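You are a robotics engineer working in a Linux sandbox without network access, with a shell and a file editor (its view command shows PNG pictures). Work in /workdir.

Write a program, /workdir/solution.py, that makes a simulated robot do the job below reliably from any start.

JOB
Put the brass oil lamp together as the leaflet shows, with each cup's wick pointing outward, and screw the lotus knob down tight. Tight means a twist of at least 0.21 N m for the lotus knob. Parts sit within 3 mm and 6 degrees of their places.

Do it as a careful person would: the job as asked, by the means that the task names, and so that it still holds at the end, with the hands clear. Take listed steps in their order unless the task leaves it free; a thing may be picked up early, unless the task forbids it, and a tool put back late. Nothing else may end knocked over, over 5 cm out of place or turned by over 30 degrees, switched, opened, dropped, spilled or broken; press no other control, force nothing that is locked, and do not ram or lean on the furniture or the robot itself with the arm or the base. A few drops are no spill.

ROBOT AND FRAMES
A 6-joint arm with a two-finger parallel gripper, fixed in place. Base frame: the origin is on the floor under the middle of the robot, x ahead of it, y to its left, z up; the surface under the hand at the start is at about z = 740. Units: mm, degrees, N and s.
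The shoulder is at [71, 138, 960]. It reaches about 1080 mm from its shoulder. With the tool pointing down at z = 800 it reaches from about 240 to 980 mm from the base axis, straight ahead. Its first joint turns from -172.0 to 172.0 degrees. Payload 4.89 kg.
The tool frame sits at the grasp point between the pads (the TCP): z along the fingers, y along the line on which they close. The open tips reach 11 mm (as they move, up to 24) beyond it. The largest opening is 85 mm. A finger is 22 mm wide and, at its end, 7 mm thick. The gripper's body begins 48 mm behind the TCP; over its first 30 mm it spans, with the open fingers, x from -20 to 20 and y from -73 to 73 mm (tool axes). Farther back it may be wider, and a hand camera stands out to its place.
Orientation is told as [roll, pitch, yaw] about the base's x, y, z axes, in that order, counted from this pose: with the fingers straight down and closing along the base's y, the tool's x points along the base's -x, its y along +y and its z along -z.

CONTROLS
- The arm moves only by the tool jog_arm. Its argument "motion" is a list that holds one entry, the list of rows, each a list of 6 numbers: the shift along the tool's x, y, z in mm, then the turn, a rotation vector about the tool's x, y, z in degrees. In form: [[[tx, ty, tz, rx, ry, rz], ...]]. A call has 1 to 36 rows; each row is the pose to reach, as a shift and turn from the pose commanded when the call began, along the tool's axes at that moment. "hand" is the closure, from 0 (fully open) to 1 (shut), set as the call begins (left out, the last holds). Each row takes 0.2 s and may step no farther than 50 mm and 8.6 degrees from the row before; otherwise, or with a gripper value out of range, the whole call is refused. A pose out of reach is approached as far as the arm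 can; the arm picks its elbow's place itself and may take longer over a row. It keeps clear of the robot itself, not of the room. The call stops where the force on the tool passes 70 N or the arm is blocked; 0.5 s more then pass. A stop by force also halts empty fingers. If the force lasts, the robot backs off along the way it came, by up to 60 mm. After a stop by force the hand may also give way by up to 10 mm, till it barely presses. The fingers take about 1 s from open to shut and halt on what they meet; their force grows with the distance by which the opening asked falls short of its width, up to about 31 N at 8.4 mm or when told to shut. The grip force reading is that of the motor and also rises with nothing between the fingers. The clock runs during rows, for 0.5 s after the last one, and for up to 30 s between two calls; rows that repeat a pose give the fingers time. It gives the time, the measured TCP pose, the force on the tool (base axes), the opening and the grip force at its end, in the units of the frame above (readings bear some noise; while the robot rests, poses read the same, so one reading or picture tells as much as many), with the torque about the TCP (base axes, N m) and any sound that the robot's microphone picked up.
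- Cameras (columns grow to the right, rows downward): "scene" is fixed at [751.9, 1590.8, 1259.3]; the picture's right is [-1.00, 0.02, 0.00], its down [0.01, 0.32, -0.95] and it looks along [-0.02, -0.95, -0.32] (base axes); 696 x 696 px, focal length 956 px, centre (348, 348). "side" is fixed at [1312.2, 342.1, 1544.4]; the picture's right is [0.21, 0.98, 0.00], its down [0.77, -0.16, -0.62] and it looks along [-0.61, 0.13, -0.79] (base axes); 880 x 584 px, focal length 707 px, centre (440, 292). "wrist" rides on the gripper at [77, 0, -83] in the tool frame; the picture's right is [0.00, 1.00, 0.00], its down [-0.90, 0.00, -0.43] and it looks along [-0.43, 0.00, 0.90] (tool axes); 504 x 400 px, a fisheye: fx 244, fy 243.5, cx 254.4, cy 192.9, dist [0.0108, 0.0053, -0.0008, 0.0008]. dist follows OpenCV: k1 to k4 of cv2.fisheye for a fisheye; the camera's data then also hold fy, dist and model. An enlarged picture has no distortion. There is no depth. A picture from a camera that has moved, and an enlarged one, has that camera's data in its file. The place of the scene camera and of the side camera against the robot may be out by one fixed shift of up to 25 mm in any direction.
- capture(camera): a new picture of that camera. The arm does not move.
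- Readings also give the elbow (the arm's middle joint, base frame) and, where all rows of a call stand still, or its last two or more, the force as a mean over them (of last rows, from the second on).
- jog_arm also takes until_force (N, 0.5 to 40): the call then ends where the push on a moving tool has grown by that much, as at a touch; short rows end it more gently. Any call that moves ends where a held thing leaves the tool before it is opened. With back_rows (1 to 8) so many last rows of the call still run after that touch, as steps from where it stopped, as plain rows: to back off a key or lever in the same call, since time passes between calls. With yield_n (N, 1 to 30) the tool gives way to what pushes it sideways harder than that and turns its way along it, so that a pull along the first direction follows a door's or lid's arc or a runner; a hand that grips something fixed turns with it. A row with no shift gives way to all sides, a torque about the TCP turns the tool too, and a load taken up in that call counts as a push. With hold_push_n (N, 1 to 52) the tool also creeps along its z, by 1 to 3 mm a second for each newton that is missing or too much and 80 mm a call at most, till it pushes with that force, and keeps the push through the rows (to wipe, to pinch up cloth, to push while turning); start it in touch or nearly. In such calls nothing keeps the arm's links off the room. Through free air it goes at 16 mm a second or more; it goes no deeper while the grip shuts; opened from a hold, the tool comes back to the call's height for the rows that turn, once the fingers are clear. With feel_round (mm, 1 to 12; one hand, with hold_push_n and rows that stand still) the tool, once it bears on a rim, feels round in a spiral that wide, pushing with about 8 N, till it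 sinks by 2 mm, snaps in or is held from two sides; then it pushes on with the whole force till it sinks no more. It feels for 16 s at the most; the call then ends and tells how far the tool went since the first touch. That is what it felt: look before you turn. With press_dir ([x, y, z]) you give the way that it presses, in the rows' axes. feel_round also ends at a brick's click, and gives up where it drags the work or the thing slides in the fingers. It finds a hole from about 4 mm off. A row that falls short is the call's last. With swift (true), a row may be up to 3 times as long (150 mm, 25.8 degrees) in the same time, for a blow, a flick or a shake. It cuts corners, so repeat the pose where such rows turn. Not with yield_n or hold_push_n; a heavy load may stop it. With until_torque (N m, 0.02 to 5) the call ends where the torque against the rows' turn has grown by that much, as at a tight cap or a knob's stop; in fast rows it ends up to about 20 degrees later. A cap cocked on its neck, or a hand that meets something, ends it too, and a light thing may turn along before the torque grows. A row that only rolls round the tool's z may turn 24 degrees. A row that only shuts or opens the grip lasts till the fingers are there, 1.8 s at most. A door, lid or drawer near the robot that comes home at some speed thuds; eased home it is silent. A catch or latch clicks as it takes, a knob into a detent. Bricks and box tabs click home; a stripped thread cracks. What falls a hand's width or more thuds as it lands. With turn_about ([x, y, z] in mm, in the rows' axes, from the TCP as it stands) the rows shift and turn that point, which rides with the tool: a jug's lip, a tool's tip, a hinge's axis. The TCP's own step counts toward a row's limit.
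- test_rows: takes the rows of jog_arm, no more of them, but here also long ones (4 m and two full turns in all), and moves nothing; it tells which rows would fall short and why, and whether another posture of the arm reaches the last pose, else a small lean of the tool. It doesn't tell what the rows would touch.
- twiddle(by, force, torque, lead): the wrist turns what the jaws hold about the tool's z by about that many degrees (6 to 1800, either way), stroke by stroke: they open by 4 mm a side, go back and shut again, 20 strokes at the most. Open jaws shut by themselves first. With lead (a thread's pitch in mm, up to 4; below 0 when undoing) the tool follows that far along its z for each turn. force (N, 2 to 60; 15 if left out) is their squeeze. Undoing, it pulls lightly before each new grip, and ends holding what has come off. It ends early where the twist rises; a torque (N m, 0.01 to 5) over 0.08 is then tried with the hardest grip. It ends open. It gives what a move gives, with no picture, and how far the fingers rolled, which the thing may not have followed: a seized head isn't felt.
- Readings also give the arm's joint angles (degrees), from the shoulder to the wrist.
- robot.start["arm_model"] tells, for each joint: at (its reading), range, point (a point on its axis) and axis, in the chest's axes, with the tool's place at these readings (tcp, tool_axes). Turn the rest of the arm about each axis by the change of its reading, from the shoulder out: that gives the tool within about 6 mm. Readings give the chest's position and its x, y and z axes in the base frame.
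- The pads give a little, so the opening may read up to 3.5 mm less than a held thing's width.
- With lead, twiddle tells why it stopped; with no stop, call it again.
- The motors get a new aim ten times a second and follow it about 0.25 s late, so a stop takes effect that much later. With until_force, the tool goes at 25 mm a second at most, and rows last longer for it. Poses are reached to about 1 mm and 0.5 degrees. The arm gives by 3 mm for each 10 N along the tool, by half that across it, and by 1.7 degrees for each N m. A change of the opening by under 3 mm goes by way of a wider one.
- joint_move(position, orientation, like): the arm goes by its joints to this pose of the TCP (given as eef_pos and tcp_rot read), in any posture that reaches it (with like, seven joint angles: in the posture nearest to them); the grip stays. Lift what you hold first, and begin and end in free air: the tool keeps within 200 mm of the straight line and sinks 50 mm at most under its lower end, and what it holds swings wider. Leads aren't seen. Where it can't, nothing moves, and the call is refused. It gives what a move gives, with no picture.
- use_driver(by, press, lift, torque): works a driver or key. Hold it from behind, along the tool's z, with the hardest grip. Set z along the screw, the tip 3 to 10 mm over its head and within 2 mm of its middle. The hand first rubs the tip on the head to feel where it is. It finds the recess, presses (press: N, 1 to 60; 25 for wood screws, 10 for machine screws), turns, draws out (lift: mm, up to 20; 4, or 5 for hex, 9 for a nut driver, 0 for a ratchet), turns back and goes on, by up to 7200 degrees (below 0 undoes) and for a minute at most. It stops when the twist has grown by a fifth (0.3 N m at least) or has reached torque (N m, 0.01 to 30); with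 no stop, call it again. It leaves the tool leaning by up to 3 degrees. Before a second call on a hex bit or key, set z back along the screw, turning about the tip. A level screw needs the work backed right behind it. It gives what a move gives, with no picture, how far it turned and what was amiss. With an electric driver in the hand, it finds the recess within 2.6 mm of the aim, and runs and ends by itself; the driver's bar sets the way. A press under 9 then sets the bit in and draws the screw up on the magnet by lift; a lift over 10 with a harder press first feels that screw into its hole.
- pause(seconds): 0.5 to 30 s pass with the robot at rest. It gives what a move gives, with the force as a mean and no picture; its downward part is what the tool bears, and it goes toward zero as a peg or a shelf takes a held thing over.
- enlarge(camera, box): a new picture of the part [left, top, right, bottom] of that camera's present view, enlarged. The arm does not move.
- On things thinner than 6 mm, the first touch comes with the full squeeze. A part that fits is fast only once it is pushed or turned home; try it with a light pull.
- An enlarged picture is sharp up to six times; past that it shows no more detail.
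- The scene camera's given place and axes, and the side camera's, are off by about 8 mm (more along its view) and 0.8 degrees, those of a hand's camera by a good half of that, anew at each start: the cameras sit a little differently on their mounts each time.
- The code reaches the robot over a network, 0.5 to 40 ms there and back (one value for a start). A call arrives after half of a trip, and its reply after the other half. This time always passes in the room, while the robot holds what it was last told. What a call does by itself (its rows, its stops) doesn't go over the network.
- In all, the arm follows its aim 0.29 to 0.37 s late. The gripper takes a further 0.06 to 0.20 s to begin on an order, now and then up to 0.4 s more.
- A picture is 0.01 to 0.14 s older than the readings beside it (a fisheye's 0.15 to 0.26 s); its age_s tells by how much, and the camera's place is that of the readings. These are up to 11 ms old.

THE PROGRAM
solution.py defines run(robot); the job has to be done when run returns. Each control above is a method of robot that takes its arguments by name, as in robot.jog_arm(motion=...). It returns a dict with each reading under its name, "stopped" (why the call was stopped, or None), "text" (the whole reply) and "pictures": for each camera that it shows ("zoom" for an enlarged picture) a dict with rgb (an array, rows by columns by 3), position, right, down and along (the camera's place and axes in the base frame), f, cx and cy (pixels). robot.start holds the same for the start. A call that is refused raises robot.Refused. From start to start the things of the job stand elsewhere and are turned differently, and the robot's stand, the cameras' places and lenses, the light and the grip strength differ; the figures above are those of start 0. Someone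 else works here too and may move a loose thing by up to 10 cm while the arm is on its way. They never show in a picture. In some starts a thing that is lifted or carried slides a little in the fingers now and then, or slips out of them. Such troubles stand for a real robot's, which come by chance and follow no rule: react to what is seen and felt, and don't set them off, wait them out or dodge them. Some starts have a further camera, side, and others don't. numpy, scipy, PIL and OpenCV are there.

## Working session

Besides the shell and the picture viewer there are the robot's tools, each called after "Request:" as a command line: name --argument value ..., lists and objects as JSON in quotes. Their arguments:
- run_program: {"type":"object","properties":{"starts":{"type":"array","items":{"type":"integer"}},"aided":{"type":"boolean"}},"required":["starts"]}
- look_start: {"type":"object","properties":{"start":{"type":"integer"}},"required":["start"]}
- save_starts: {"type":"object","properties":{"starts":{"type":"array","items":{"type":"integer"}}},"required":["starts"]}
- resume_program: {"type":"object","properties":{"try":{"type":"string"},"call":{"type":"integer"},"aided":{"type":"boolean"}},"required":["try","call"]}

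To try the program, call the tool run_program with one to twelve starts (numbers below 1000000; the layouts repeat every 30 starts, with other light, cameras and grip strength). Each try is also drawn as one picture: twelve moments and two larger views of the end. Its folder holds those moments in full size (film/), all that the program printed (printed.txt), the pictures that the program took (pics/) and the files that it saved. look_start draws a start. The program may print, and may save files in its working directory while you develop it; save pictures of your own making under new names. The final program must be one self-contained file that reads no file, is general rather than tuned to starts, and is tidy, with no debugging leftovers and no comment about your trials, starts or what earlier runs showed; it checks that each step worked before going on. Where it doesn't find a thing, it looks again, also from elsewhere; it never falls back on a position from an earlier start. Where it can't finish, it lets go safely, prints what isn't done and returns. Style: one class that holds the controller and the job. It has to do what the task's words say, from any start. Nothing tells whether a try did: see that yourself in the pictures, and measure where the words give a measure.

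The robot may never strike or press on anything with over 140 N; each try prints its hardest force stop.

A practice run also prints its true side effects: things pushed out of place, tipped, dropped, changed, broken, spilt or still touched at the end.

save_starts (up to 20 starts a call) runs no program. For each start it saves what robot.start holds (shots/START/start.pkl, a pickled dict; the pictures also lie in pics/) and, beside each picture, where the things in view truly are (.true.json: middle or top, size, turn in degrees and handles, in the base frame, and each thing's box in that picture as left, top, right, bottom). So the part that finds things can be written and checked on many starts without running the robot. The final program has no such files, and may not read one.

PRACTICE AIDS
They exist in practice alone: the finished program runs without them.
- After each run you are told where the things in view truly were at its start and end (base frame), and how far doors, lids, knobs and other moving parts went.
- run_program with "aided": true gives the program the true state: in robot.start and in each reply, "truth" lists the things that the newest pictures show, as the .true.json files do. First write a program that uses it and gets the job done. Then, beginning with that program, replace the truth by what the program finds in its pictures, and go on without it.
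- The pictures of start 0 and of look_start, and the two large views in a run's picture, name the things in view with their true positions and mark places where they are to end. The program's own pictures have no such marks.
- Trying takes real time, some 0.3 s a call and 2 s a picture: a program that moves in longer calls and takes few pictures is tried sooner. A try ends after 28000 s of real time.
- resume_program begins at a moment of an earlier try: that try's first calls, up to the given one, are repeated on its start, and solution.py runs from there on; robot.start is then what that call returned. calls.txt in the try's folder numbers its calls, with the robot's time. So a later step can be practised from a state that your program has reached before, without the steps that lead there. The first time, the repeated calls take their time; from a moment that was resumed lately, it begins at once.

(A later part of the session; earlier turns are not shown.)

```bash
cd /workdir && cat job.py
```

```text
# ---------------------------------------------------------------- the job

STATIONS = (150, 90, 30, -30, -90, -150)
TILTS = (0, 6, -6, 12, -12, 20, -20, 28, -28, 36, 42, 48)
YAWS = np.arange(0., 360, 6)


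def thing(name, axes, place):
    return Record(name=name, axes=axes, place=place, skin=(KIT[name] if name else STRANGER).skin)


def points_of(things):
    return np.vstack([np.zeros((0, 3)), *(each.skin @ each.axes.T + each.place for each in things)])


class Trouble(Exception):
    """A step went wrong; the text says how."""


class LampBuilder:
    def __init__(self, robot):
        self.robot, self.state = robot, robot.start
        self.lens = view_of(robot.start['pictures']['wrist'])
        place, axes = self.pose()
        self.mount = Record(at=(self.lens.eye - place) @ axes, axes=self.lens.axes @ axes)
        self.foot = np.array([0, 0, 740.])
        self.sheets = self.clutter = np.zeros((0, 3))
        self.loose, self.built, self.emptied, self.held = [], [], [], None

    # ------------------------------------------------------------ moving

    def pose(self):
        turned = Rotation.from_euler('xyz', self.state['tcp_rot'], degrees=True).as_matrix()
        return np.array(self.state['eef_pos'], float), turned @ DOWN

    def follow(self, places, axes, rest=0, **options):
        """Runs through the poses and rests on the last; False if the arm was stopped."""
        order = np.minimum(np.arange(len(places) + rest), len(places) - 1)
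        places, axes = places[order], axes[order]
        while len(places):
            here, frame = self.pose()
            rows = np.c_[(places - here) @ frame, rotvec(frame.T @ axes)][:36]
            rows = rows[np.cumsum(np.linalg.norm(rows[:, 3:], axis=1) > 165) == 0]
            self.state = self.robot.jog_arm(motion=[rows.tolist()], **options)
            if self.state['stopped']:
                return False
            places, axes = places[len(rows):], axes[len(rows):]
        return True

    def go(self, place, axes, rest=0, **options):
        return self.follow(*leg(self.pose(), (place, axes)), rest, **options)

    def sink(self, place, axes, force=4, gentle=9):
        """Goes straight down to a pose, the last millimetres slowly; False if the tool met something."""
        depth = max(self.pose()[0][2] - place[2], .5)
        heights = np.r_[depth - .5, np.arange(depth - 40, gentle, -40), np.arange(gentle, -1, -1.5)]
        places = place + heights[(heights >= 0) & (heights < depth), None] * UP
        return self.follow(places, np.array([axes] * len(places)), until_force=force)

    def rise(self, height):
        place, axes = self.pose()
        if not self.go(place + height * UP, axes):
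            raise Trouble(self.state['stopped'])

    def fingers(self, width):
        self.go(*self.pose(), hand=1 - np.clip(width, 0, 85) / 85)

    def obstacles(self, but=None, seat=None, extra=()):
        """Points on all that stands about, but for one part and for what lies right under a seat."""
        things = [each for each in (*self.loose, *self.built, *extra) if each is not but]
        points = np.vstack([self.sheets, self.clutter, FOOT.skin + self.foot, points_of(things)])
        if seat is not None:
            points = points[(span(points - seat) > 45) | (points[:, 2] > seat[2] + 2)]
        return cKDTree(np.r_[points, ROD + self.foot])

    def room(self, obstacles, places, axes, balls):
        """For each pose, the least share of the wanted room that is left round arm and hand; -9 if out of reach."""
        swing, bend, roll, centres, radii = posture(places, axes)
        able = (bend > 8) & (bend < 150) & (np.abs(roll) < 168) & (np.abs(swing) < 168)
        share = np.where(able, 2., -9)
        grip = places[able, None] + balls[:, :3] @ axes[able].swapaxes(1, 2)
        for centres, radii, wanted in ((centres[able], radii, 15), (grip, balls[:, 3], balls[:, 4])):
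            height = centres[..., 2] - self.foot[2] + np.where(radii < 10, 3 * wanted, 0)
            gaps = obstacles.query(centres, distance_upper_bound=np.max(radii + 2 * wanted))[0]
            share[able] = np.minimum(share[able], ((np.minimum(gaps, height) - radii) / wanted).min(1))
        return share

    def carried(self):
        """The held part as it is in the room."""
        tcp, tool = self.pose()
        return thing(self.held.name, tool @ self.held.axes, tcp + tool @ self.held.place)

    def body(self, width=None):
        """The hand and what it holds, as balls in the tool frame."""
        balls = hand(np.clip(width or self.state['gripper_width'], 0, 85))
        if self.held:
            skin = thinned(points_of([self.held]), 8)
            balls = np.r_[balls, np.c_[skin, np.tile([4, 5], (len(skin), 1))]]
        return balls

    def travel(self, place, axes, width=None):
        """Goes to a pose by the straight way or, where that is too tight, by a way round."""
        obstacles, balls = self.obstacles(), self.body(width) * [1, 1, 1, 1, 3]
        ends = [self.pose(), (place, axes)]
        first, last = self.room(obstacles, *map(np.array, zip(*ends)), balls).clip(-.2)

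        def margin(poses, **steps):
            places, frames = path(poses, **steps)
            need = np.minimum(first + np.linalg.norm(places - poses[0][0], axis=1) / 200,
                              last + np.linalg.norm(places - place, axis=1) / 200)
            room = self.room(obstacles, places, frames, balls)
            return (room - need.clip(None, 1)).min() + 2 * min(0, room.min() - min(0, first, last))

        line = leg(*ends, mm=10, degrees=2)
        random, best, best_margin = np.random.default_rng(0), ends, -np.inf
        for attempt in range(300):
            vias, bold = [], min(attempt / 40, 1)
            if attempt:
                top = max(ends[0][0][2], place[2]) + random.uniform(-20, 40 + 150 * bold)
                for i in np.sort(random.beta(.4, .4, 2) * (len(line[0]) - 1)).astype(int):
                    via = line[0][i] + random.normal(0, 70 * bold, 3)
                    vias.append((np.r_[via[:2], top], line[1][i]))
            poses = [ends[0], *vias, ends[1]]
            if margin(poses, mm=60, degrees=16) > best_margin and (found := margin(poses, mm=12, degrees=3)) > best_margin:
                best, best_margin = poses, found
            if best_margin > -.1 - attempt / 1000:
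                break
        if best_margin < -1:
            raise Trouble('no free way for the arm')
        options = {'hand': 1 - width / 85} if width else {}
        for pose in best[1:]:
            if not self.go(*pose, rest=2 * (pose is best[-1]), **options):
                raise Trouble(self.state['stopped'])

    # ------------------------------------------------------------ looking

    def aimed(self, view):
        view.eye, view.axes = view.tcp + view.tool @ self.mount.at, self.mount.axes @ view.tool.T
        return view

    def look(self, points=None, hide=(), past_hand=True):
        """A picture of the hand's camera, enlarged round the points if given; blank at the hand and what is to hide."""
        tcp, tool = self.pose()
        if points is None:
            picture = self.robot.capture(camera='wrist')['pictures']['wrist']
        else:
            self.lens.tcp, self.lens.tool = tcp, tool
            pixels, size = project(self.aimed(self.lens), points), np.array(self.lens.grey.shape[::-1])
            half = int(np.clip(np.ptp(pixels, axis=0).max() * .6 + 4, 42, size.min() / 2))
            middle = np.clip((pixels.min(0) + pixels.max(0)) / 2, half, size - half).astype(int)
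            box = np.r_[middle - half, middle + half].tolist()
            picture = self.robot.enlarge(camera='wrist', box=box)['pictures']['zoom']
        view = view_of(picture)
        view.tcp, view.tool = tcp, tool
        self.aimed(view)
        others = thinned(points_of(hide), 6)
        balls = self.body()[:None if past_hand else 0]
        blank_out(view, np.r_[tcp + balls[:, :3] @ tool.T, others], np.r_[balls[:, 3], np.full(len(others), 2.5)])
        return view

    def calibrate(self, views):
        """Finds the foot and the camera's true seat on the hand together, from views all round the foot."""
        stiffness, moved = np.array([0, 0, 60, .3, .3, .3, 20, 20, 20]), np.zeros(9)
        moved[2] = self.foot[2] - 740
        for reach in (12, 6, 3, 1.5, 1):
            matrix, offsets, errors = [], [], []
            for view in map(self.aimed, views):
                rim = outline(view, FOOT.shape, np.eye(3), self.foot)
                points, way, offset, error = measure(view, rim, np.eye(3), self.foot, reach)
                matrix.append(np.c_[way, -way @ view.tool, -np.radians(np.cross(points - view.eye, way)) @ view.tool])
                offsets.append(offset)
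                errors.append(error)
            step = solve(*map(np.concatenate, (matrix, offsets, errors)), reach / 3, stiffness + .01, -moved)
            moved += step
            self.foot = self.foot + step[:3]
            self.mount = Record(at=self.mount.at + step[3:6], axes=self.mount.axes @ turn(step[6:]).T)
        return fit(list(map(self.aimed, views)), FOOT.shape, np.eye(3), self.foot, reaches=(1.5,))[2]

    def table_grid(self, centre, half, cell):
        x, y = np.mgrid[-half:half + 1:cell, -half:half + 1:cell]
        return np.dstack([centre[0] + x, centre[1] + y, np.full(x.shape, self.foot[2])])

    def spot_foot(self, views, centre, half, cell):
        """The foot's likeliest place in a square."""
        places = self.table_grid(centre, half, cell).reshape(-1, 3)
        places = places[(span(places - SHOULDER) > 250) & (span(places - SHOULDER) < 1000)]
        scores = np.concatenate([foot_scores(views, some) for some in np.array_split(places, 8)])
        return places[scores.argmax()]

    def overhead(self, centre, turned):
        """A pose high above everything from which the camera looks down on a place."""
        way = bearing(centre - SHOULDER)
        axes = tool_axes(way + turned, 8)
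        place = np.r_[centre[:2], self.foot[2] + 350] - 30 * heading(way + turned)
        while span(place - SHOULDER) > 770 or posture(place[None], axes[None])[1][0] < 25:
            place = place - 10 * heading(way)
        return place, axes

    def lamp(self):
        return [Record(skin=FOOT.skin, axes=np.eye(3), place=self.foot), *self.built]

    def survey(self):
        """Finds the foot, calibrates the camera on it, and maps all that stands in the way."""
        place, axes = self.pose()
        self.go(np.r_[place[:2], max(place[2], self.foot[2] + 350)], axes)
        self.foot = self.spot_foot([view_of(self.robot.capture(camera='scene')['pictures']['scene'])], SHOULDER, 1000, 10)
        pairs, zooms = [], []
        for turned in STATIONS:
            place, axes = self.overhead(self.foot, turned)
            self.go(place, axes, 2)
            first = self.look()
            self.foot = self.spot_foot([first], self.foot, 30 if pairs else 200, 5)
            zooms.append(self.look(circle(80, 0) + self.foot))
            self.go(place - 45 * axes[:, 1] - 15 * UP, axes, 2)
            pairs.append((first, self.look()))
        if self.calibrate(zooms) < .5:
            raise Trouble('the lamp foot was not found')
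        self.map_obstacles(pairs)
        for height, tilt, back in ((ROD_TOP + 30, 36, 15), (115, 36, 80), (105, 0, 100)):
            for place, axes in self.views_round(height, tilt, back):
                self.travel(place, axes)
                zooms.append(self.look(circle(66, 0) + self.foot))
                _, found, match = fit(zooms[-1:], FOOT.shape, np.eye(3), self.foot, ANY_WAY[:3])
                if match < .3 or span(found - self.foot) > 8:
                    raise Trouble('the lamp foot is no longer where it was')
        self.calibrate(zooms)

    def views_round(self, height, tilt, back):
        """Up to three roomy poses that face the foot from different sides."""
        yaws = bearing(self.foot - SHOULDER) + np.arange(-150., 151, 10)
        places, axes = self.foot + height * UP - back * heading(yaws), tool_axes(yaws, tilt)
        roomy = np.flatnonzero(self.room(self.obstacles(), places, axes, self.body()) > 1.5)
        if not len(roomy):
            return []
        chosen = np.unique(roomy[np.abs(roomy[:, None] - np.linspace(3, 27, 3 if tilt else 2)).argmin(0)])
        here = posture(*(np.array([x]) for x in self.pose()))[2][0]
        return [(places[i], axes[i]) for i in (chosen if here > 0 else chosen[::-1])]

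    def inspect(self, place, hide):
        """Close views of what lies at a place, from up to four directions that differ as much as may be."""
        axes = tool_axes(*np.array([(yaw, tilt) for yaw in YAWS[::3] for tilt in (-20, 0, 20, 36)]).T)
        places, obstacles, views = place + 15 * UP - 120 * axes[:, :, 2], self.obstacles(), []
        eyes = places + axes @ self.mount.at
        sight = cKDTree(points_of(hide)).query(np.linspace(place + 15 * UP, eyes, 40))[0].min(0)
        merit = np.where(self.room(obstacles, places, axes, self.body()) > 1.5, 200 * np.minimum(sight / 25, 1), 0)
        chosen = []
        while len(chosen) < 4 and merit.max() > 40:
            chosen.append(np.argmax(merit - eyes[:, 2] / 100))
            merit = np.minimum(merit, np.linalg.norm(eyes - eyes[chosen[-1]], axis=1))
        for i in sorted(chosen, key=posture(places, axes)[2].__getitem__):
            self.travel(places[i], axes[i])
            views.append(self.look(np.r_[circle(50, 0), circle(50, 40)] + place, hide))
        return views

    def map_obstacles(self, pairs):
        """Finds the leaflets and the other points above the table that two pairs of views agree on."""
        clouds = [stereo(*map(self.aimed, pair)) for pair in pairs]
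        clouds = [thinned(c[(c[:, 2] > self.foot[2] + 15) & (span(c - self.foot) < 800)], 3) for c in clouds]
        cloud = np.vstack(clouds)
        cloud = cloud[sum(cKDTree(c).query(cloud, distance_upper_bound=8)[0] < 8 for c in clouds) >= 2]
        cloud = thinned(cloud[cKDTree(cloud).query_ball_point(cloud, 12, return_length=True) >= 10], 5)
        self.sheets, cloud = leaflets(cloud, self.foot[2], self.foot)
        self.cloud = cloud
        self.set_clutter()

    def set_clutter(self):
        """Takes the points that belong to no known thing as solid down to the table."""
        self.clutter = np.zeros((0, 3))
        self.cloud = self.cloud[self.obstacles().query(self.cloud)[0] > 22]
        cloud = np.vstack([self.cloud - drop * UP for drop in range(0, 300, 8)])
        self.clutter = thinned(cloud[cloud[:, 2] > self.foot[2] + 5], 6)

    def fit_lamp(self, views, reaches=(6, 3, 1.5)):
        """Fits the lamp as far as it is built: (turn, place, match)."""
        shape = FOOT.shape + [piece @ part.axes.T + part.place - self.foot
                              for part in self.built for piece in KIT[part.name].shape]
        return fit(views, shape, np.eye(3), self.foot, SHIFT_AND_TURN if len(self.built) > 3 else SHIFT, reaches, 300)
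< truncated lines 280-288 >
... STATIONS], [], []
        for pose in stations:
            self.travel(*pose)
            above.append(self.look())
        found = self.fit_lamp(above)
        if found[2] < .5:
            self.move_lamp(np.eye(3), self.spot_foot(above, self.foot, 130, 5))
            found = self.fit_lamp(above, (12, 6, 3, 1.5))
        self.note('lamp', found=found)
        if found[2] < .4:
            raise Trouble('the lamp foot was not found')
        self.move_lamp(*found[:2])
        lamp = thinned(points_of(self.lamp()), 6)
        for view in above:
            blank_out(view, lamp, np.full(len(lamp), 2.5))
        places = self.brass_spots(above)
        for i in (5, 3, 1, 0, 2, 4):
            fresh = []
            for place in places:
                if shows(above[i], place) and sum(shows(view, place) for view in zooms) < 3 \
                        and not any(shows(view, place) for view in fresh):
                    if not fresh:
                        self.travel(*stations[i])
                    fresh.append(self.look(circle(80, 10) + place, self.lamp()))
            zooms += fresh
        self.loose = self.name_parts(places, zooms)
        self.set_clutter()
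        self.note('stock')

    def brass_spots(self, views):
        """The places on the table round the lamp where something of brass stands."""
        grid = self.table_grid(self.foot, 550, 3)
        brass = cv2.morphologyEx(brassiness(views, grid + 10 * UP), cv2.MORPH_CLOSE, np.ones((5, 5)))
        solid = cv2.GaussianBlur(brass, (0, 0), 1) > .72
        depth = cv2.GaussianBlur(distance_transform_edt(solid) * 3, (0, 0), 1.2)
        peaks = (depth == maximum_filter(depth, 9)) & (depth > 4) & (span(grid - self.foot) > 70)
        eye, sheets = np.mean([view.eye for view in views], 0), cKDTree(self.sheets)
        return [place for place in grid[peaks][np.argsort(-depth[peaks])]
                if sheets.query(np.linspace(place + 10 * UP, eye, 100))[0].min() > 8]

    def name_parts(self, places, zooms):
        """Names the things at these places so that they best make up what is still to be built in."""
        wanted, things = ORDER[len(self.built):], []
        fits = []
        for place in places:
            views, found = [view for view in zooms if shows(view, place)], {}
            for name in set(wanted):
                guess = best_shift(views, KIT[name].skin, place)[0] if views and name != CARRIER else place
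                found[name] = fit_part(views, name, np.eye(3), guess, reaches=(9, 4, 2, 1.5))
            fits.append(found)
        matches = np.array([[found[name][2] for name in wanted] for found in fits]).reshape(-1, len(wanted))
        self.notes = (places, fits)
        for flat in np.argsort(-matches, axis=None):
            i, j = divmod(flat, len(wanted))
            axes, place, match = fits[i][wanted[j]]
            if match > .35 and wanted.count(wanted[j]) > sum(each.name == wanted[j] for each in things) \
                    and cKDTree(points_of(things)).query(place + 5 * UP)[0] > 15:
                things.append(thing(wanted[j], axes, place))
        for place in places:
            if cKDTree(points_of(things)).query(place + 5 * UP)[0] > 15:
                things.append(thing(None, np.eye(3), place))
        return things

    # ------------------------------------------------------------ choosing a grip

    def grip_room(self, obstacles, kind, place, tilt, heights, spread):
        """For each of the yaws, the room round the robot while it grips a part at these heights above a place."""
        offsets, axes = grip_pose(kind, YAWS, tilt)
        room, balls = np.full(len(YAWS), 1.), hand(min(kind.width + spread, 85))
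        for height in heights:
            if (fair := room > -1).any():
                room[fair] = np.minimum(room[fair], self.room(obstacles, place + offsets[fair] + height * UP,
                                                              axes[fair], balls))
        return room

    def plan(self, parts, seat, extra=(), tilts=TILTS):
        """The roomiest way to take one of the parts and to set it on the seat."""
        kind, best = KIT[parts[0].name], Record(score=-np.inf, room=-9)
        takes = [self.obstacles(but=part, extra=extra) for part in parts]
        puts = self.obstacles(but=parts[0], seat=seat.place)
        turned = YAWS - YAWS[:, None]
        here = bearing(self.pose()[1][:, 1]) - 90
        effort = (np.abs(wrap(YAWS - here))[:, None] + np.abs(wrap(turned))) / 30000
        for tilt in tilts:
            if best.score > .9 - abs(tilt) / 200:
                break
            put = self.grip_room(puts, kind, seat.place, tilt, np.linspace(0, seat.depth + 25, 7), 8)
            for part, obstacles in zip(parts, takes) if put.max() > -1 else ():
                take = self.grip_room(obstacles, kind, part.place, tilt, (0, 20, 45, 70), 14)
                yaw = bearing(part.axes[:, 0])
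                if part.name == CUP:
                    take[np.abs(np.abs(wrap(YAWS - yaw)) - 90) < 54] = -9
                room = np.minimum(take[:, None], put)
                if seat.yaw is not None:
                    room[np.abs(wrap((yaw + turned - seat.yaw) * seat.folds)) > 3 * seat.folds] = -9
                score = room - effort - abs(tilt) / 200
                i, j = np.unravel_index(score.argmax(), score.shape)
                if score[i, j] > best.score:
                    end = yaw + turned[i, j]
                    if seat.yaw is not None:
                        end -= wrap((end - seat.yaw) * seat.folds) / seat.folds
                    best = Record(score=score[i, j], room=room[i, j], part=part, tilt=tilt, yaw=YAWS[i], end=end)
        return best

    def free_spot(self, name):
        """A clear place on the table, within easy reach, between things that stand on it."""
        known = np.array([self.foot, *(each.place for each in self.loose), *self.emptied])
        places = (known + np.array([.25, .5, .75, 1])[:, None, None, None] * (known[:, None] - known)).reshape(-1, 3)
        places[:, 2] = self.foot[2]
        clear = self.obstacles().query(places + 10 * UP)[0] - span(KIT[name].skin).max()
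        score = np.minimum(clear, 60) - np.abs(span(places - SHOULDER) - 690) / 8 \
            - np.maximum(190 - span(places - self.foot), 0) / 3
        return Record(place=places[score.argmax()], depth=0, yaw=None)

    # ------------------------------------------------------------ handling parts

    def take(self, way):
        """Grips a standing part and lifts it."""
        part, kind = way.part, KIT[way.part.name]
        offset, axes = grip_pose(kind, way.yaw, way.tilt)
        width = min(kind.width + 14, 85)
        self.travel(part.place + offset + (kind.height - kind.floor + 45) * UP, axes, width)
        view = self.look(points_of([part]), [each for each in self.loose + self.lamp() if each is not part])
        found = fit_part([view], part.name, part.axes, part.place)
        self.note('seen', part=part, found=found)
        if found[2] < .3:
            raise Trouble(f'the {part.name} is not where it was')
        part.place = found[1]
        if part.name == CARRIER or way.tilt < 15:
            part.axes = found[0]
        if not self.sink(part.place + offset, axes, gentle=3):
            raise Trouble(f'the fingers met something on the way to the {part.name}')
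        self.fingers(0)
        self.note('gripped')
        if abs(self.state['gripper_width'] - kind.width) > 5:
            raise Trouble(f'the fingers did not close on the {part.name}')
        tcp, tool = self.pose()
        self.held = thing(part.name, tool.T @ part.axes, (part.place - tcp) @ tool * [1, 0, 1])
        self.loose = [each for each in self.loose if each is not part]
        self.emptied.append(part.place)
        self.held.seen = fit([self.see_held()], kind.shape, self.held.axes, self.held.place, ANY_WAY[[0, 2, 4]])
        self.note('held', found=self.held.seen)
        self.rise(50)

    def see_held(self):
        """A view of the held part, in the tool's frame."""
        view = self.look(points_of([self.carried()]), past_hand=False)
        view.eye, view.axes = self.mount.at, self.mount.axes
        return view

    def check_grip(self):
        view = self.see_held()
        axes, place, match = self.held.seen
        same = fit([view], KIT[self.held.name].shape, axes, place, ANY_WAY[:0], (1.5,))[2]
        self.note('held', found=fit([view], KIT[self.held.name].shape, axes, place, ANY_WAY[[0, 2, 4]]), same=same)

    def holding(self, place, yaw):
        """The tool's pose that holds the part upright at a place."""
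        tool = turn(yaw * UP) @ self.held.axes.T
        return place - tool @ self.held.place, tool

    def enter(self, seat, yaw):
        """Brings the held part's hole onto the tip of the rod or peg, trying round about where it bears on the rim."""
        tip = seat.place + seat.depth * UP
        for aside in np.r_[np.zeros((2, 3)), circle(1.4, 0, 6), circle(2.8, 0, 10)]:
            for gap in (7, 5, 3.5, 2):
                self.sink(*self.holding(tip + aside + gap * UP, yaw), gentle=0)
                self.note('settle', error=self.carried().place - tip - aside)
                if span(self.carried().place - tip - aside) < .5:
                    break
            self.sink(*self.holding(tip + aside - 6 * UP, yaw), gentle=15)
            self.note('entered', miss=self.carried().place - tip)
            if self.carried().place[2] < tip[2] - 3 or self.held.name == KNOB:
                return
            self.rise(10)
        raise Trouble(f'the {self.held.name} does not slip on')

    def put(self, seat, yaw):
        """Lowers the held part onto the rod, a peg or the table, and lets go."""
        name = self.held.name
        self.travel(*self.holding(seat.place + (seat.depth + 25) * UP, yaw))
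        hanging = self.state['mean force'][2]
        self.check_grip()
        if seat.depth:
            found = self.fit_lamp([self.look(points_of(self.lamp()), self.loose)])
            self.note('lamp', found=found)
            if found[2] < .2 or span(found[1] - self.foot) > 3:
                raise Trouble('the lamp is no longer where it was')
            self.enter(seat, yaw)
        if name == KNOB and seat.depth:
            return
        if self.carried().place[2] > seat.place[2] + 6:
            self.sink(*self.holding(seat.place + 4 * UP, yaw), force=12, gentle=0)
            self.note('slid', miss=self.carried().place - seat.place)
        for _ in range(3):
            self.go(*self.holding(np.r_[seat.place[:2], max(self.carried().place[2] - 7,
                                                            min(seat.place[2], self.carried().place[2]) - 2)], yaw), 2)
            self.note('lowered', miss=self.carried().place - seat.place, push=self.state['mean force'][2] - hanging)
            if self.state['mean force'][2] > hanging + 2.5:
                break
        if abs(self.carried().place[2] - seat.place[2]) > 4.5:
            raise Trouble(f'the {name} did not go home')
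        self.fingers(KIT[name].width + 10)
        self.held = None
        (self.built if seat.depth else self.loose).append(thing(name, turn(yaw * UP), seat.place))
        self.rise(seat.depth + KIT[name].height + 25)
        self.note('placed')

    def next_seat(self, name):
        far = bearing(self.foot - SHOULDER)
        if name == CUP:
            carrier, cups = self.built[3], self.built[4:]
            yaws = bearing(carrier.axes[:, 0]) + np.arange(0, 360, 72)
            yaws = [yaw for yaw in yaws if all(abs(wrap(yaw - bearing(cup.axes[:, 0]))) > 36 for cup in cups)]
            yaw = min(yaws, key=lambda yaw: abs(wrap(yaw - far)))
            return Record(place=carrier.place + PEG_REACH * heading(yaw) + PEG_SEAT * UP, depth=PEG_TOP - PEG_SEAT,
                          yaw=yaw, folds=1)
        height = FOOT.height + sum(KIT[part.name].height for part in self.built if part.name != CUP)
        return Record(place=self.foot + height * UP, depth=ROD_TOP - height, yaw=far + 36 if name == CARRIER else None,
                      folds=5)

    def check_lamp(self):
        views = []
        for turned in (-60, 60):
            self.travel(*self.overhead(self.foot, turned))
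            views.append(self.look(points_of(self.lamp()), self.loose))
        found = self.fit_lamp(views)
        self.note('check', found=found, views=views)
        self.move_lamp(*found[:2])

    def note(self, *args, **more):
        pass

    def screw(self):
        for _ in range(4):
            self.state = self.robot.twiddle(by=1080, force=30, torque=.26, lead=1.25)
            self.note('twiddle', text=str(self.state['stopped']), torque=self.state['wrist_torque'])
            if self.state['stopped']:
                break
        self.built.append(self.carried())
        self.held = None
        self.rise(60)
        self.note('placed')

    def add(self, name):
        seat = self.next_seat(name)
        parts = [part for part in self.loose if part.name == name]
        if not parts:
            raise Trouble(f'the {name} was not found')
        way = self.plan(parts, seat, tilts=(0,) if name == KNOB else TILTS)
        self.note('plan', way=way)
        if way.room < .7:
            spot = self.free_spot(name)
            detour = self.plan(parts, spot)
            self.note('plan', way=detour)
            if detour.room > max(way.room + .2, .1):
                self.take(detour)
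                return self.put(spot, detour.end)
        if way.room < .1:
            raise Trouble(f'there is no room to take the {name}')
        self.take(way)
        self.put(seat, way.end)
        if name == KNOB:
            self.screw()
        if name in (CARRIER, CUP):
            self.check_lamp()

    def back_off(self):
        """Puts down what is still held and lifts the hand clear."""
        if self.held and self.state['gripper_width'] < KIT[self.held.name].width - 8:
            self.held = None
        if self.held:
            part = self.carried()
            near = span(part.place - self.foot) < 100
            self.rise(max(self.foot[2] + (ROD_TOP + 20 if near else 60) - part.place[2], 0))
            self.put(self.free_spot(part.name), bearing(part.axes[:, 0]))
        elif self.pose()[0][2] < self.foot[2] + 90:
            self.fingers(max(self.state['gripper_width'] + 10, 30))
            self.rise(70)

    def build(self):
        surveyed = stocked = False
        for _ in range(3):
            try:
                self.back_off()
                if not surveyed:
                    self.survey()
                    surveyed = True
                self.take_stock()
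                while len(self.built) < len(ORDER):
                    self.add(ORDER[len(self.built)])
                return
            except Trouble as trouble:
                self.note('TROUBLE', text=str(trouble))
```

```bash
cd /workdir && cat dev.py dev_run.py dev_drop.py mk.sh ov.py t20.py calls.py stock_off.py; ls; ls runs
```

```text
import pickle,time,os,traceback
class Tape:
    """records every reply so that the run can be replayed offline"""
    def __init__(s,robot): s.r=robot; s.start=robot.start; s.Refused=robot.Refused; s.log=[]; s.truth={}; s.see(robot.start)
    def see(s,r):
        for t in r.get('truth') or []:
            old=[k for k in s.truth if k[0]==t['name'] and (t['name'] not in('oil cup','leaflet') or span(np.array(k[1])-t['centre'])<30)]
            for k in old: del s.truth[k]
            s.truth[t['name'],tuple(t['centre'])]=t
    def __getattr__(s,n):
        def call(**k):
            r=getattr(s.r,n)(**k); s.see(r); s.log.append((n,k,r)); return r
        return call
def R(x,n=1): return np.round(np.asarray(x,float),n).tolist()
class Dev(LampBuilder):
    snaps={}; base=0; lines=[]
    def n(s): return s.base+len(s.robot.log)
    def snap(s): s.snaps[s.n()]=pickle.dumps({k:v for k,v in s.__dict__.items() if k not in('robot','notes','base')})
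    def note(s,what,part=None,found=None,error=None,miss=None,way=None,views=None,**more):
        o=[f'[{s.n()} {s.state["clock"]:.0f}s]',what]
        if what=='seen': o+=[R(found[1]-part.place,2),R(found[2],2),'dyaw',R(rotvec(found[0]@part.axes.T)[2])]
        if what=='held': o+=[R(found[1]-s.held.place,2),R(rotvec(found[0]@s.held.axes.T)),R(found[2],2)]
        if what in('lamp','check'): o+=[R(found[1]-s.foot,2),R(rotvec(found[0])[2]),R(found[2],2)]
        if what=='settle': s.lines[-1]+=f' s{R(error)}'; return
        if miss is not None: o+=[R(miss),s.state['wrist_force'],(s.state['stopped'] or '')[:17]]
        if what=='gripped': o+=[s.state['gripper_width'],s.state['grasp_force'],s.state['wrist_force']]
        if what=='plan': o+=[way.part.name,'room',R(way.room,2),'tilt',way.tilt,'yaw',way.yaw,'end',R(way.end)] if hasattr(way,'part') else []
        if what=='plan': s.snap()
        if what=='stock':
            s.snap(); T=list(s.robot.truth.values()); org=lambda t: np.array(t['centre'])-6*(t['name']==CARRIER)*heading(t['yaw']-90)-6.5*(t['name']==CUP)*heading(t['yaw'])
            for p in s.loose if T else ():
                t=min(T,key=lambda t:span(org(t)-p.place))
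                if (p.name or t['name'] in KIT) and (p.name!=t['name'] or span(org(t)-p.place)>2.5 or p.name==CUP and abs(wrap(bearing(p.axes[:,0])-t['yaw']))>5): o+=['WRONG',p.name,R(p.place),R(bearing(p.axes[:,0])),t['name'],t['centre'],t['yaw'],t['tilt']]
            o+=[sum(bool(p.name) for p in s.loose)]
        if what=='held':
            c=s.carried(); ts=[t for t in s.state.get('truth') or [] if t['name']==c.name]
            if ts: t=min(ts,key=lambda t:span(c.place-t['centre'])); o+=['tr',t['tilt'],R(t['foot_top_z'][0]-c.place[2],0)]
        if what=='placed' and s.built:
            b=s.built[-1]; ts=[t for t in s.state.get('truth') or [] if t['name']==b.name]
            if ts: t=min(ts,key=lambda t:span(b.place-t['centre'])); o+=[R(wrap(t['yaw']-bearing(b.axes[:,0])),0) if b.name==CUP else '',t['tilt'],t['foot_top_z'][0]]
        o+=[f'{k}={R(v,2) if not isinstance(v,str) else v}' for k,v in more.items()]
        s.lines.append(' '.join(map(str,o)))
        if what=='TROUBLE' or 'WRONG' in o: print(*o)
def finish(s,robot):
    open('log.txt','w').write('\n'.join(s.lines)+'\n'); print('built',len(s.built))
    pickle.dump(dict(start=robot.start,log=s.robot.log,truth=list(s.robot.truth.values()),snaps=s.snaps),open('tape.pkl','wb'))
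def resumed(robot,run,n):
    s=Dev.__new__(Dev); s.__dict__.update(pickle.loads(pickle.load(open(f'/workdir/runs/{run}/tape.pkl','rb'))['snaps'][n]))
    s.robot=Tape(robot); s.base=n
    if 'eef_pos' in robot.start: s.state=robot.start
    return s
def run(robot):
    s=Dev(Tape(robot))
    try: s.build()
    except Exception: print(traceback.format_exc()[-700:])
    finally: finish(s,robot)
def run(robot):
    s=Dev(Tape(robot)); out=[]; rng=np.random.default_rng(int(robot.start['eef_pos'][0]*10))
    try:
        for _ in range(3):
            try: s.survey(); s.take_stock(); break
            except Trouble as e: print(e)
        for name in [COLLAR,LONG_STEM,RING,CUP,CUP,SHORT_STEM,BEAD,KNOB,CUP,BOWL,CARRIER]:
          try:
            parts=[p for p in s.loose if p.name==name]
            if not parts: continue
            spot=s.free_spot(name); way=s.plan(parts,spot)
            if way.room<.5: continue
            s.take(way); h=rng.choice([100,170,250]); dr=heading(bearing(spot.place-SHOULDER)+rng.choice([-90,90]))
            s.travel(*s.holding(spot.place+h*UP-60*dr,way.end))
            before=[t['centre'] for t in s.robot.truth.values() if t['name']==name and t['centre'][2]<790]
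            s.go(*s.holding(spot.place+h*UP+60*dr+10*UP,way.end),hand=1-(KIT[name].width+3.5)/85)
            s.held=None; s.robot.pause(seconds=3)
            s.travel(*s.overhead(spot.place,0)); r=s.robot.capture(camera='wrist')
            ts=[t for t in r['truth'] if t['name']==name and t['centre'] not in before and t['centre'][2]>700 and all(span(np.array(t['centre'])-b)>5 for b in before)]
            if not ts: print(name,h,'lost'); continue
            t=ts[0]; c=np.r_[t['centre'][:2],s.foot[2]]
            print(name,h,'tilt',t['tilt'],'off',R(span(c-spot.place),0),'z',t['foot_top_z'][0],end='; ')
            s.loose.append(thing(None,np.eye(3),c)); s.emptied.append(c)
            if t['tilt']>3:
                n=s.n(); vs=s.inspect(c+np.r_[rng.normal(0,5,2),0],s.lamp()); out.append((name,t,n,s.n())); s.snap()
          except Trouble as e:
            print(name,e); s.back_off()
        s.snap(); n=s.n(); s.take_stock()
    except Exception: print(traceback.format_exc()[-700:])
    finally: finish(s,robot); pickle.dump(out,open('drops.pkl','wb'))
cat geo.py vis.py job.py dev.py dev_run.py > solution.py; python3 -c "import solution"
from replay import *
def load(run,n=None):
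    d=pickle.load(open(run+'/tape.pkl','rb')); s=LampBuilder.__new__(LampBuilder)
    k=max(x for x in d['snaps'] if n is None or x<=n); s.__dict__.update(pickle.loads(d['snaps'][k])); return d,s
def view_at(d,s,i):
    """view of log entry i"""
    j=i
    while 'eef_pos' not in d['log'][j][2]: j-=1
    s.state=d['log'][j][2]; pic=list(d['log'][i][2]['pictures'].values())[0]
    v=view_of(pic); v.tcp,v.tool=s.pose(); s.aimed(v); v.rgb=pic['rgb'].copy(); v.pic=pic; return v
def draw(v,pts,col=(255,0,0),r=1):
    for p in project(v,pts): cv2.circle(v.rgb,(int(p[0]),int(p[1])),r,col,-1)
def rim(v,shape,ax,pl,col=(0,255,0)): draw(v,outline(v,shape,ax,pl)[0]@ax.T+pl,col)
def save(vs,n=3,size=None):
    ims=[v.rgb if size is None else cv2.resize(v.rgb,(size,size),interpolation=cv2.INTER_AREA) for v in vs]
    while len(ims)%n: ims.append(ims[0]*0)
    cv2.imwrite('v/a.png',np.vstack([np.hstack(ims[i:i+n]) for i in range(0,len(ims),n)])[...,::-1])
from ov import *
import glob,time
vs=[]; rng=np.random.default_rng(1)
for run in sorted(glob.glob('runs/023_*')):
    drops=pickle.load(open(run+'/drops.pkl','rb')); d,s=load(run,120)
    for name,t,a,b in drops:
        idx=[i for i in range(a,b) if d['log'][i][0]=='enlarge']
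        views=[view_at(d,s,i) for i in idx]
        if not views: print('no views',name); continue
        lamp=thinned(points_of(s.lamp()),6)
        for v in views: blank_out(v,lamp,np.full(len(lamp),2.5))
        t=min([x for x in d['log'][idx[-1]][2]['truth'] if x['name']==name],key=lambda x:span(np.array(x['centre'])-t['centre']))
        c=np.r_[t['centre'][:2]+rng.normal(0,6,2),s.foot[2]]; t0=time.time()
        f=fit_tumbled(views,name,c); dt=time.time()-t0
        others=max((round(fit_tumbled(views,n,c)[2],2),n) for n in KIT if n!=name and n not in(CARRIER,BOWL)) if len(sys.argv)>1 else ''
        mid=f[1]+f[0]@[6.5*(name==CUP),0,14 if name==CUP else KIT[name].height/2]
        print(run[5:],name,len(views),'tilt',t['tilt'],round(np.degrees(np.arccos(f[0][2,2]))),'err',np.round(mid-t['centre'],1),'match',round(f[2],2),'low',round((KIT[name].skin@f[0].T+f[1])[:,2].min()-s.foot[2],1),f'{dt:.1f}s',others,'spout z',round(f[0][2,0],2))
        for v in views[:2]: rim(v,KIT[name].shape,f[0],f[1]); vs.append(v)
save(vs,7,190)
import pickle,sys,numpy as np
d=pickle.load(open(sys.argv[1]+'/tape.pkl','rb')); a,b=int(sys.argv[2]),int(sys.argv[3]); names=sys.argv[4:]
for i in range(a-1,min(b,len(d['log']))):
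    n,k,r=d['log'][i]
    o=[i+1,n[:3]]
    if 'eef_pos' in r: o+=[round(r['clock']),r['eef_pos'],[round(x) for x in r['tcp_rot']],'w',r['gripper_width'],r['wrist_force'],(r['stopped'] or '')[:45],r.get('sound') or r.get('sounds') or '']
    for t in r.get('truth') or []:
        if any(x in t['name'] for x in names): o+=['|',*[int(x) for x in t['centre']],f"y{t['yaw']:.0f}",f"t{t['tilt']}"]
    print(*o)
"""collect (state, above views, zoom views, truth) of each take_stock in tapes -> stocks.pkl"""
from ov import *
import glob,re
out=[]
for run in sys.argv[1:]:
    d=pickle.load(open(run+'/tape.pkl','rb'))
    lines=open(run+'/log.txt').read().split('\n')
    ends=[int(re.match(r'\[(\d+)',l).group(1)) for l in lines if '] stock' in l]
    for n in ends:
        s=LampBuilder.__new__(LampBuilder); s.__dict__.update(pickle.loads(d['snaps'][n]))
        caps=[i for i in range(n) if d['log'][i][0]=='capture'][-6:]
        zs=[i for i in range(caps[-1],n) if d['log'][i][0]=='enlarge']
        def vw(i,hide):
            v=view_at(d,s,i); o=thinned(points_of(hide),6); b=s.body()
            blank_out(v,np.r_[v.tcp+b[:,:3]@v.tool.T,o],np.r_[b[:,3],np.full(len(o),2.5)]); v.pic=None; return v
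        above=[vw(i,s.lamp()) for i in caps]; zooms=[vw(i,s.lamp()) for i in zs]
        tr={}
        for i in range(caps[0]-1,n):
            for t in d['log'][i][2].get('truth') or []: tr[t['name'],tuple(np.round(np.array(t['centre'])/8))]=t
        out.append((run,n,dict(s.__dict__),above,zooms,list(tr.values())))
        print(run,n,len(zooms),len(tr))
pickle.dump(out,open('stocks.pkl','wb'))
base.py
cal.py
calls.py
changes.py
ctl.py
det.py
dev.py
dev_drop.py
dev_run.py
dev_survey.py
dev_x.py
exp.py
exp_views.py
feas.py
feas2.py
feas3.py
fkchk.py
geo.py
held.pkl
held_data.py
job.py
kin.py
mk.sh
mont.py
mounts.pkl
moved.py
off.py
old
ov.py
pics
prof.py
prof2.py
rect.py
replay.py
runs
shots
slides.py
solution.py
st.py
st2.py
start0
stereo_fn.py
stock_off.py
stocks
summ.py
summ2.py
t1.py
t10.py
t11.py
t12.py
t13.py
t14.py
t15.py
t16.py
t17.py
t18.py
t19.py
t2.py
t20.py
t3.py
t4.py
t5.py
t6.py
t7.py
t8.py
t9.py
tile.py
v
vis.py
when.py
003_start0
004_start0
005_start0
006_start5
007_start0
007_start15
007_start16
007_start17
007_start22
007_start5
007_start6
007_start9
008_start16
008_start6
009_start16
010_start16
011_start6
012_start16
013_start23
013_start7
014_start0
015_start1
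015_start10
015_start2
015_start3
015_start4
015_start5
015_start6
015_start7
015_start8
015_start9
016_start3
016_start6
017_start6
018_start6
019_start6
020_start6
021_start21
021_start3
021_start6
022_start1
022_start10
022_start12
022_start2
022_start4
022_start7
022_start8
022_start9
023_start13
023_start14
023_start19
023_start8
```

```bash
cd /workdir && sed -n 276,292p job.py; cat replay.py; sed -i 's/load(run,120)/load(run)/' t20.py; time python3 t20.py
```

```text
        """Fits the lamp as far as it is built: (turn, place, match)."""
        shape = FOOT.shape + [piece @ part.axes.T + part.place - self.foot
                              for part in self.built for piece in KIT[part.name].shape]
        return fit(views, shape, np.eye(3), self.foot, SHIFT_AND_TURN if len(self.built) > 3 else SHIFT, reaches, 300)

    def move_lamp(self, axes, place):
        for part in self.built:
            part.axes, part.place = axes @ part.axes, place + axes @ (part.place - self.foot)
        self.foot = place

    def take_stock(self):
        """Finds the brass things on the table from above and names them from enlarged views."""
        stations, above, zooms = [self.overhead(self.foot, turned) for turned in STATIONS], [], []
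        for pose in stations:
            self.travel(*pose)
            above.append(self.look())
        found = self.fit_lamp(above)
import pickle,sys,numpy as np
exec(open('geo.py').read()+open('vis.py').read()+open('job.py').read())
class Replay:
    Refused=Exception
    def __init__(s,d): s.start=d['start']; s.log=d['log']; s.i=0
    def __getattr__(s,n):
        def call(**k):
            m,_,r=s.log[s.i]; s.i+=1
            assert m==n,(s.i,m,n)
            return r
        return call
def origin(t):
    c=np.array(t['centre']); c[2]=t['foot_top_z'][0]
    if t['name']==CARRIER: c-=6*heading(t['yaw']-90)
    if t['name']==CUP: c-=6.5*heading(t['yaw'])
    return c
if __name__=='__main__':
  for run in sys.argv[1:]:
    d=pickle.load(open(run+'/tape.pkl','rb')); s=LampBuilder(Replay(d))
    try: s.survey()
    except AssertionError as e: print(run,'assert',e); continue
    print(run)
    for p in s.loose:
        t=min(d['truth'],key=lambda t:span(origin(t)-p.place))
        e=span(origin(t)-p.place); sc=sorted(((round(f[2],2),n) for n,f in p.fits.items()),reverse=True)[:2]
        dy=wrap(bearing(p.axes[:,0])-t['yaw']) if p.name==CUP else (bearing(p.axes[:,0])-t['yaw']+90+36)%72-36 if p.name==CARRIER else 0
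        if (p.name and (p.name!=t['name'] or e>2 or abs(dy)>6)) or (not p.name and t['name'] in KIT and e<20) or (p.name and (sc[0][1]!=p.name or sc[1][0]>.85*sc[0][0])):
            print('  ','BAD' if p.name!=t['name'] else 'ok ',p.name,'|',t['name'],round(e,1),round(float(dy)),sc)
    print('   unnamed',[(min(d['truth'],key=lambda t:span(origin(t)-p.place))['name'],round(max(f[2] for f in p.fits.values()),2)) for p in s.loose if not p.name], 'min named',round(min(p.fits[p.name][2] for p in s.loose if p.name),2))
    pickle.dump({k:v for k,v in s.__dict__.items() if k!='robot'},open(run+'/map.pkl','wb'))
023_start13 long stem 4 tilt 95 94 err [-0.3  0.3 -0.4] match 0.71 low -0.5 1.4s  spout z 0.84
023_start13 oil cup 4 tilt 178 179 err [ 0.4  0.1 -0.9] match 0.6 low 0.3 2.0s  spout z 0.01
023_start13 oil cup 4 tilt 68 69 err [ 0.2  0.5 -0.5] match 0.68 low -0.9 1.7s  spout z 0.74
023_start14 oil cup 4 tilt 65 65 err [-0.1 -0.2 -0.3] match 0.47 low -0.6 1.7s  spout z -0.33
023_start14 oil cup 4 tilt 68 86 err [19.1 14.3  0.6] match 0.12 low -5.1 1.9s  spout z 0.81
023_start14 lotus knob 4 tilt 94 94 err [ 0.4 -0.2 -0.1] match 0.6 low -0.6 1.6s  spout z -0.67
023_start19 long stem 4 tilt 95 95 err [-0.3  0.2 -0.1] match 0.68 low -0.6 1.3s  spout z -0.96
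023_start19 oil cup 4 tilt 178 179 err [-0.2  0.4 -0.1] match 0.69 low 0.4 1.7s  spout z 0.03
023_start19 small bead 4 tilt 180 1 err [ 0.3 -0.4  0.2] match 0.81 low 0.1 0.8s  spout z -0.0
023_start19 oil cup 4 tilt 65 66 err [0.2 0.2 0. ] match 0.7 low -0.4 1.5s  spout z -0.33
023_start8 long stem 4 tilt 95 94 err [ 0.4  0.  -0. ] match 0.68 low -0.5 1.6s  spout z -0.71
023_start8 wide ring 4 tilt 180 1 err [-0.2 -0.2 -0.2] match 0.78 low -0.3 1.5s  spout z -0.03
023_start8 lotus knob 4 tilt 94 94 err [-0.5  0.   0. ] match 0.68 low -0.3 1.5s  spout z -0.63
023_start8 oil cup 4 tilt 178 179 err [-0.   0.4 -0.4] match 0.66 low 0.6 1.7s  spout z 0.01
real	0m29.875s
user	0m28.017s
sys	0m1.062s
```

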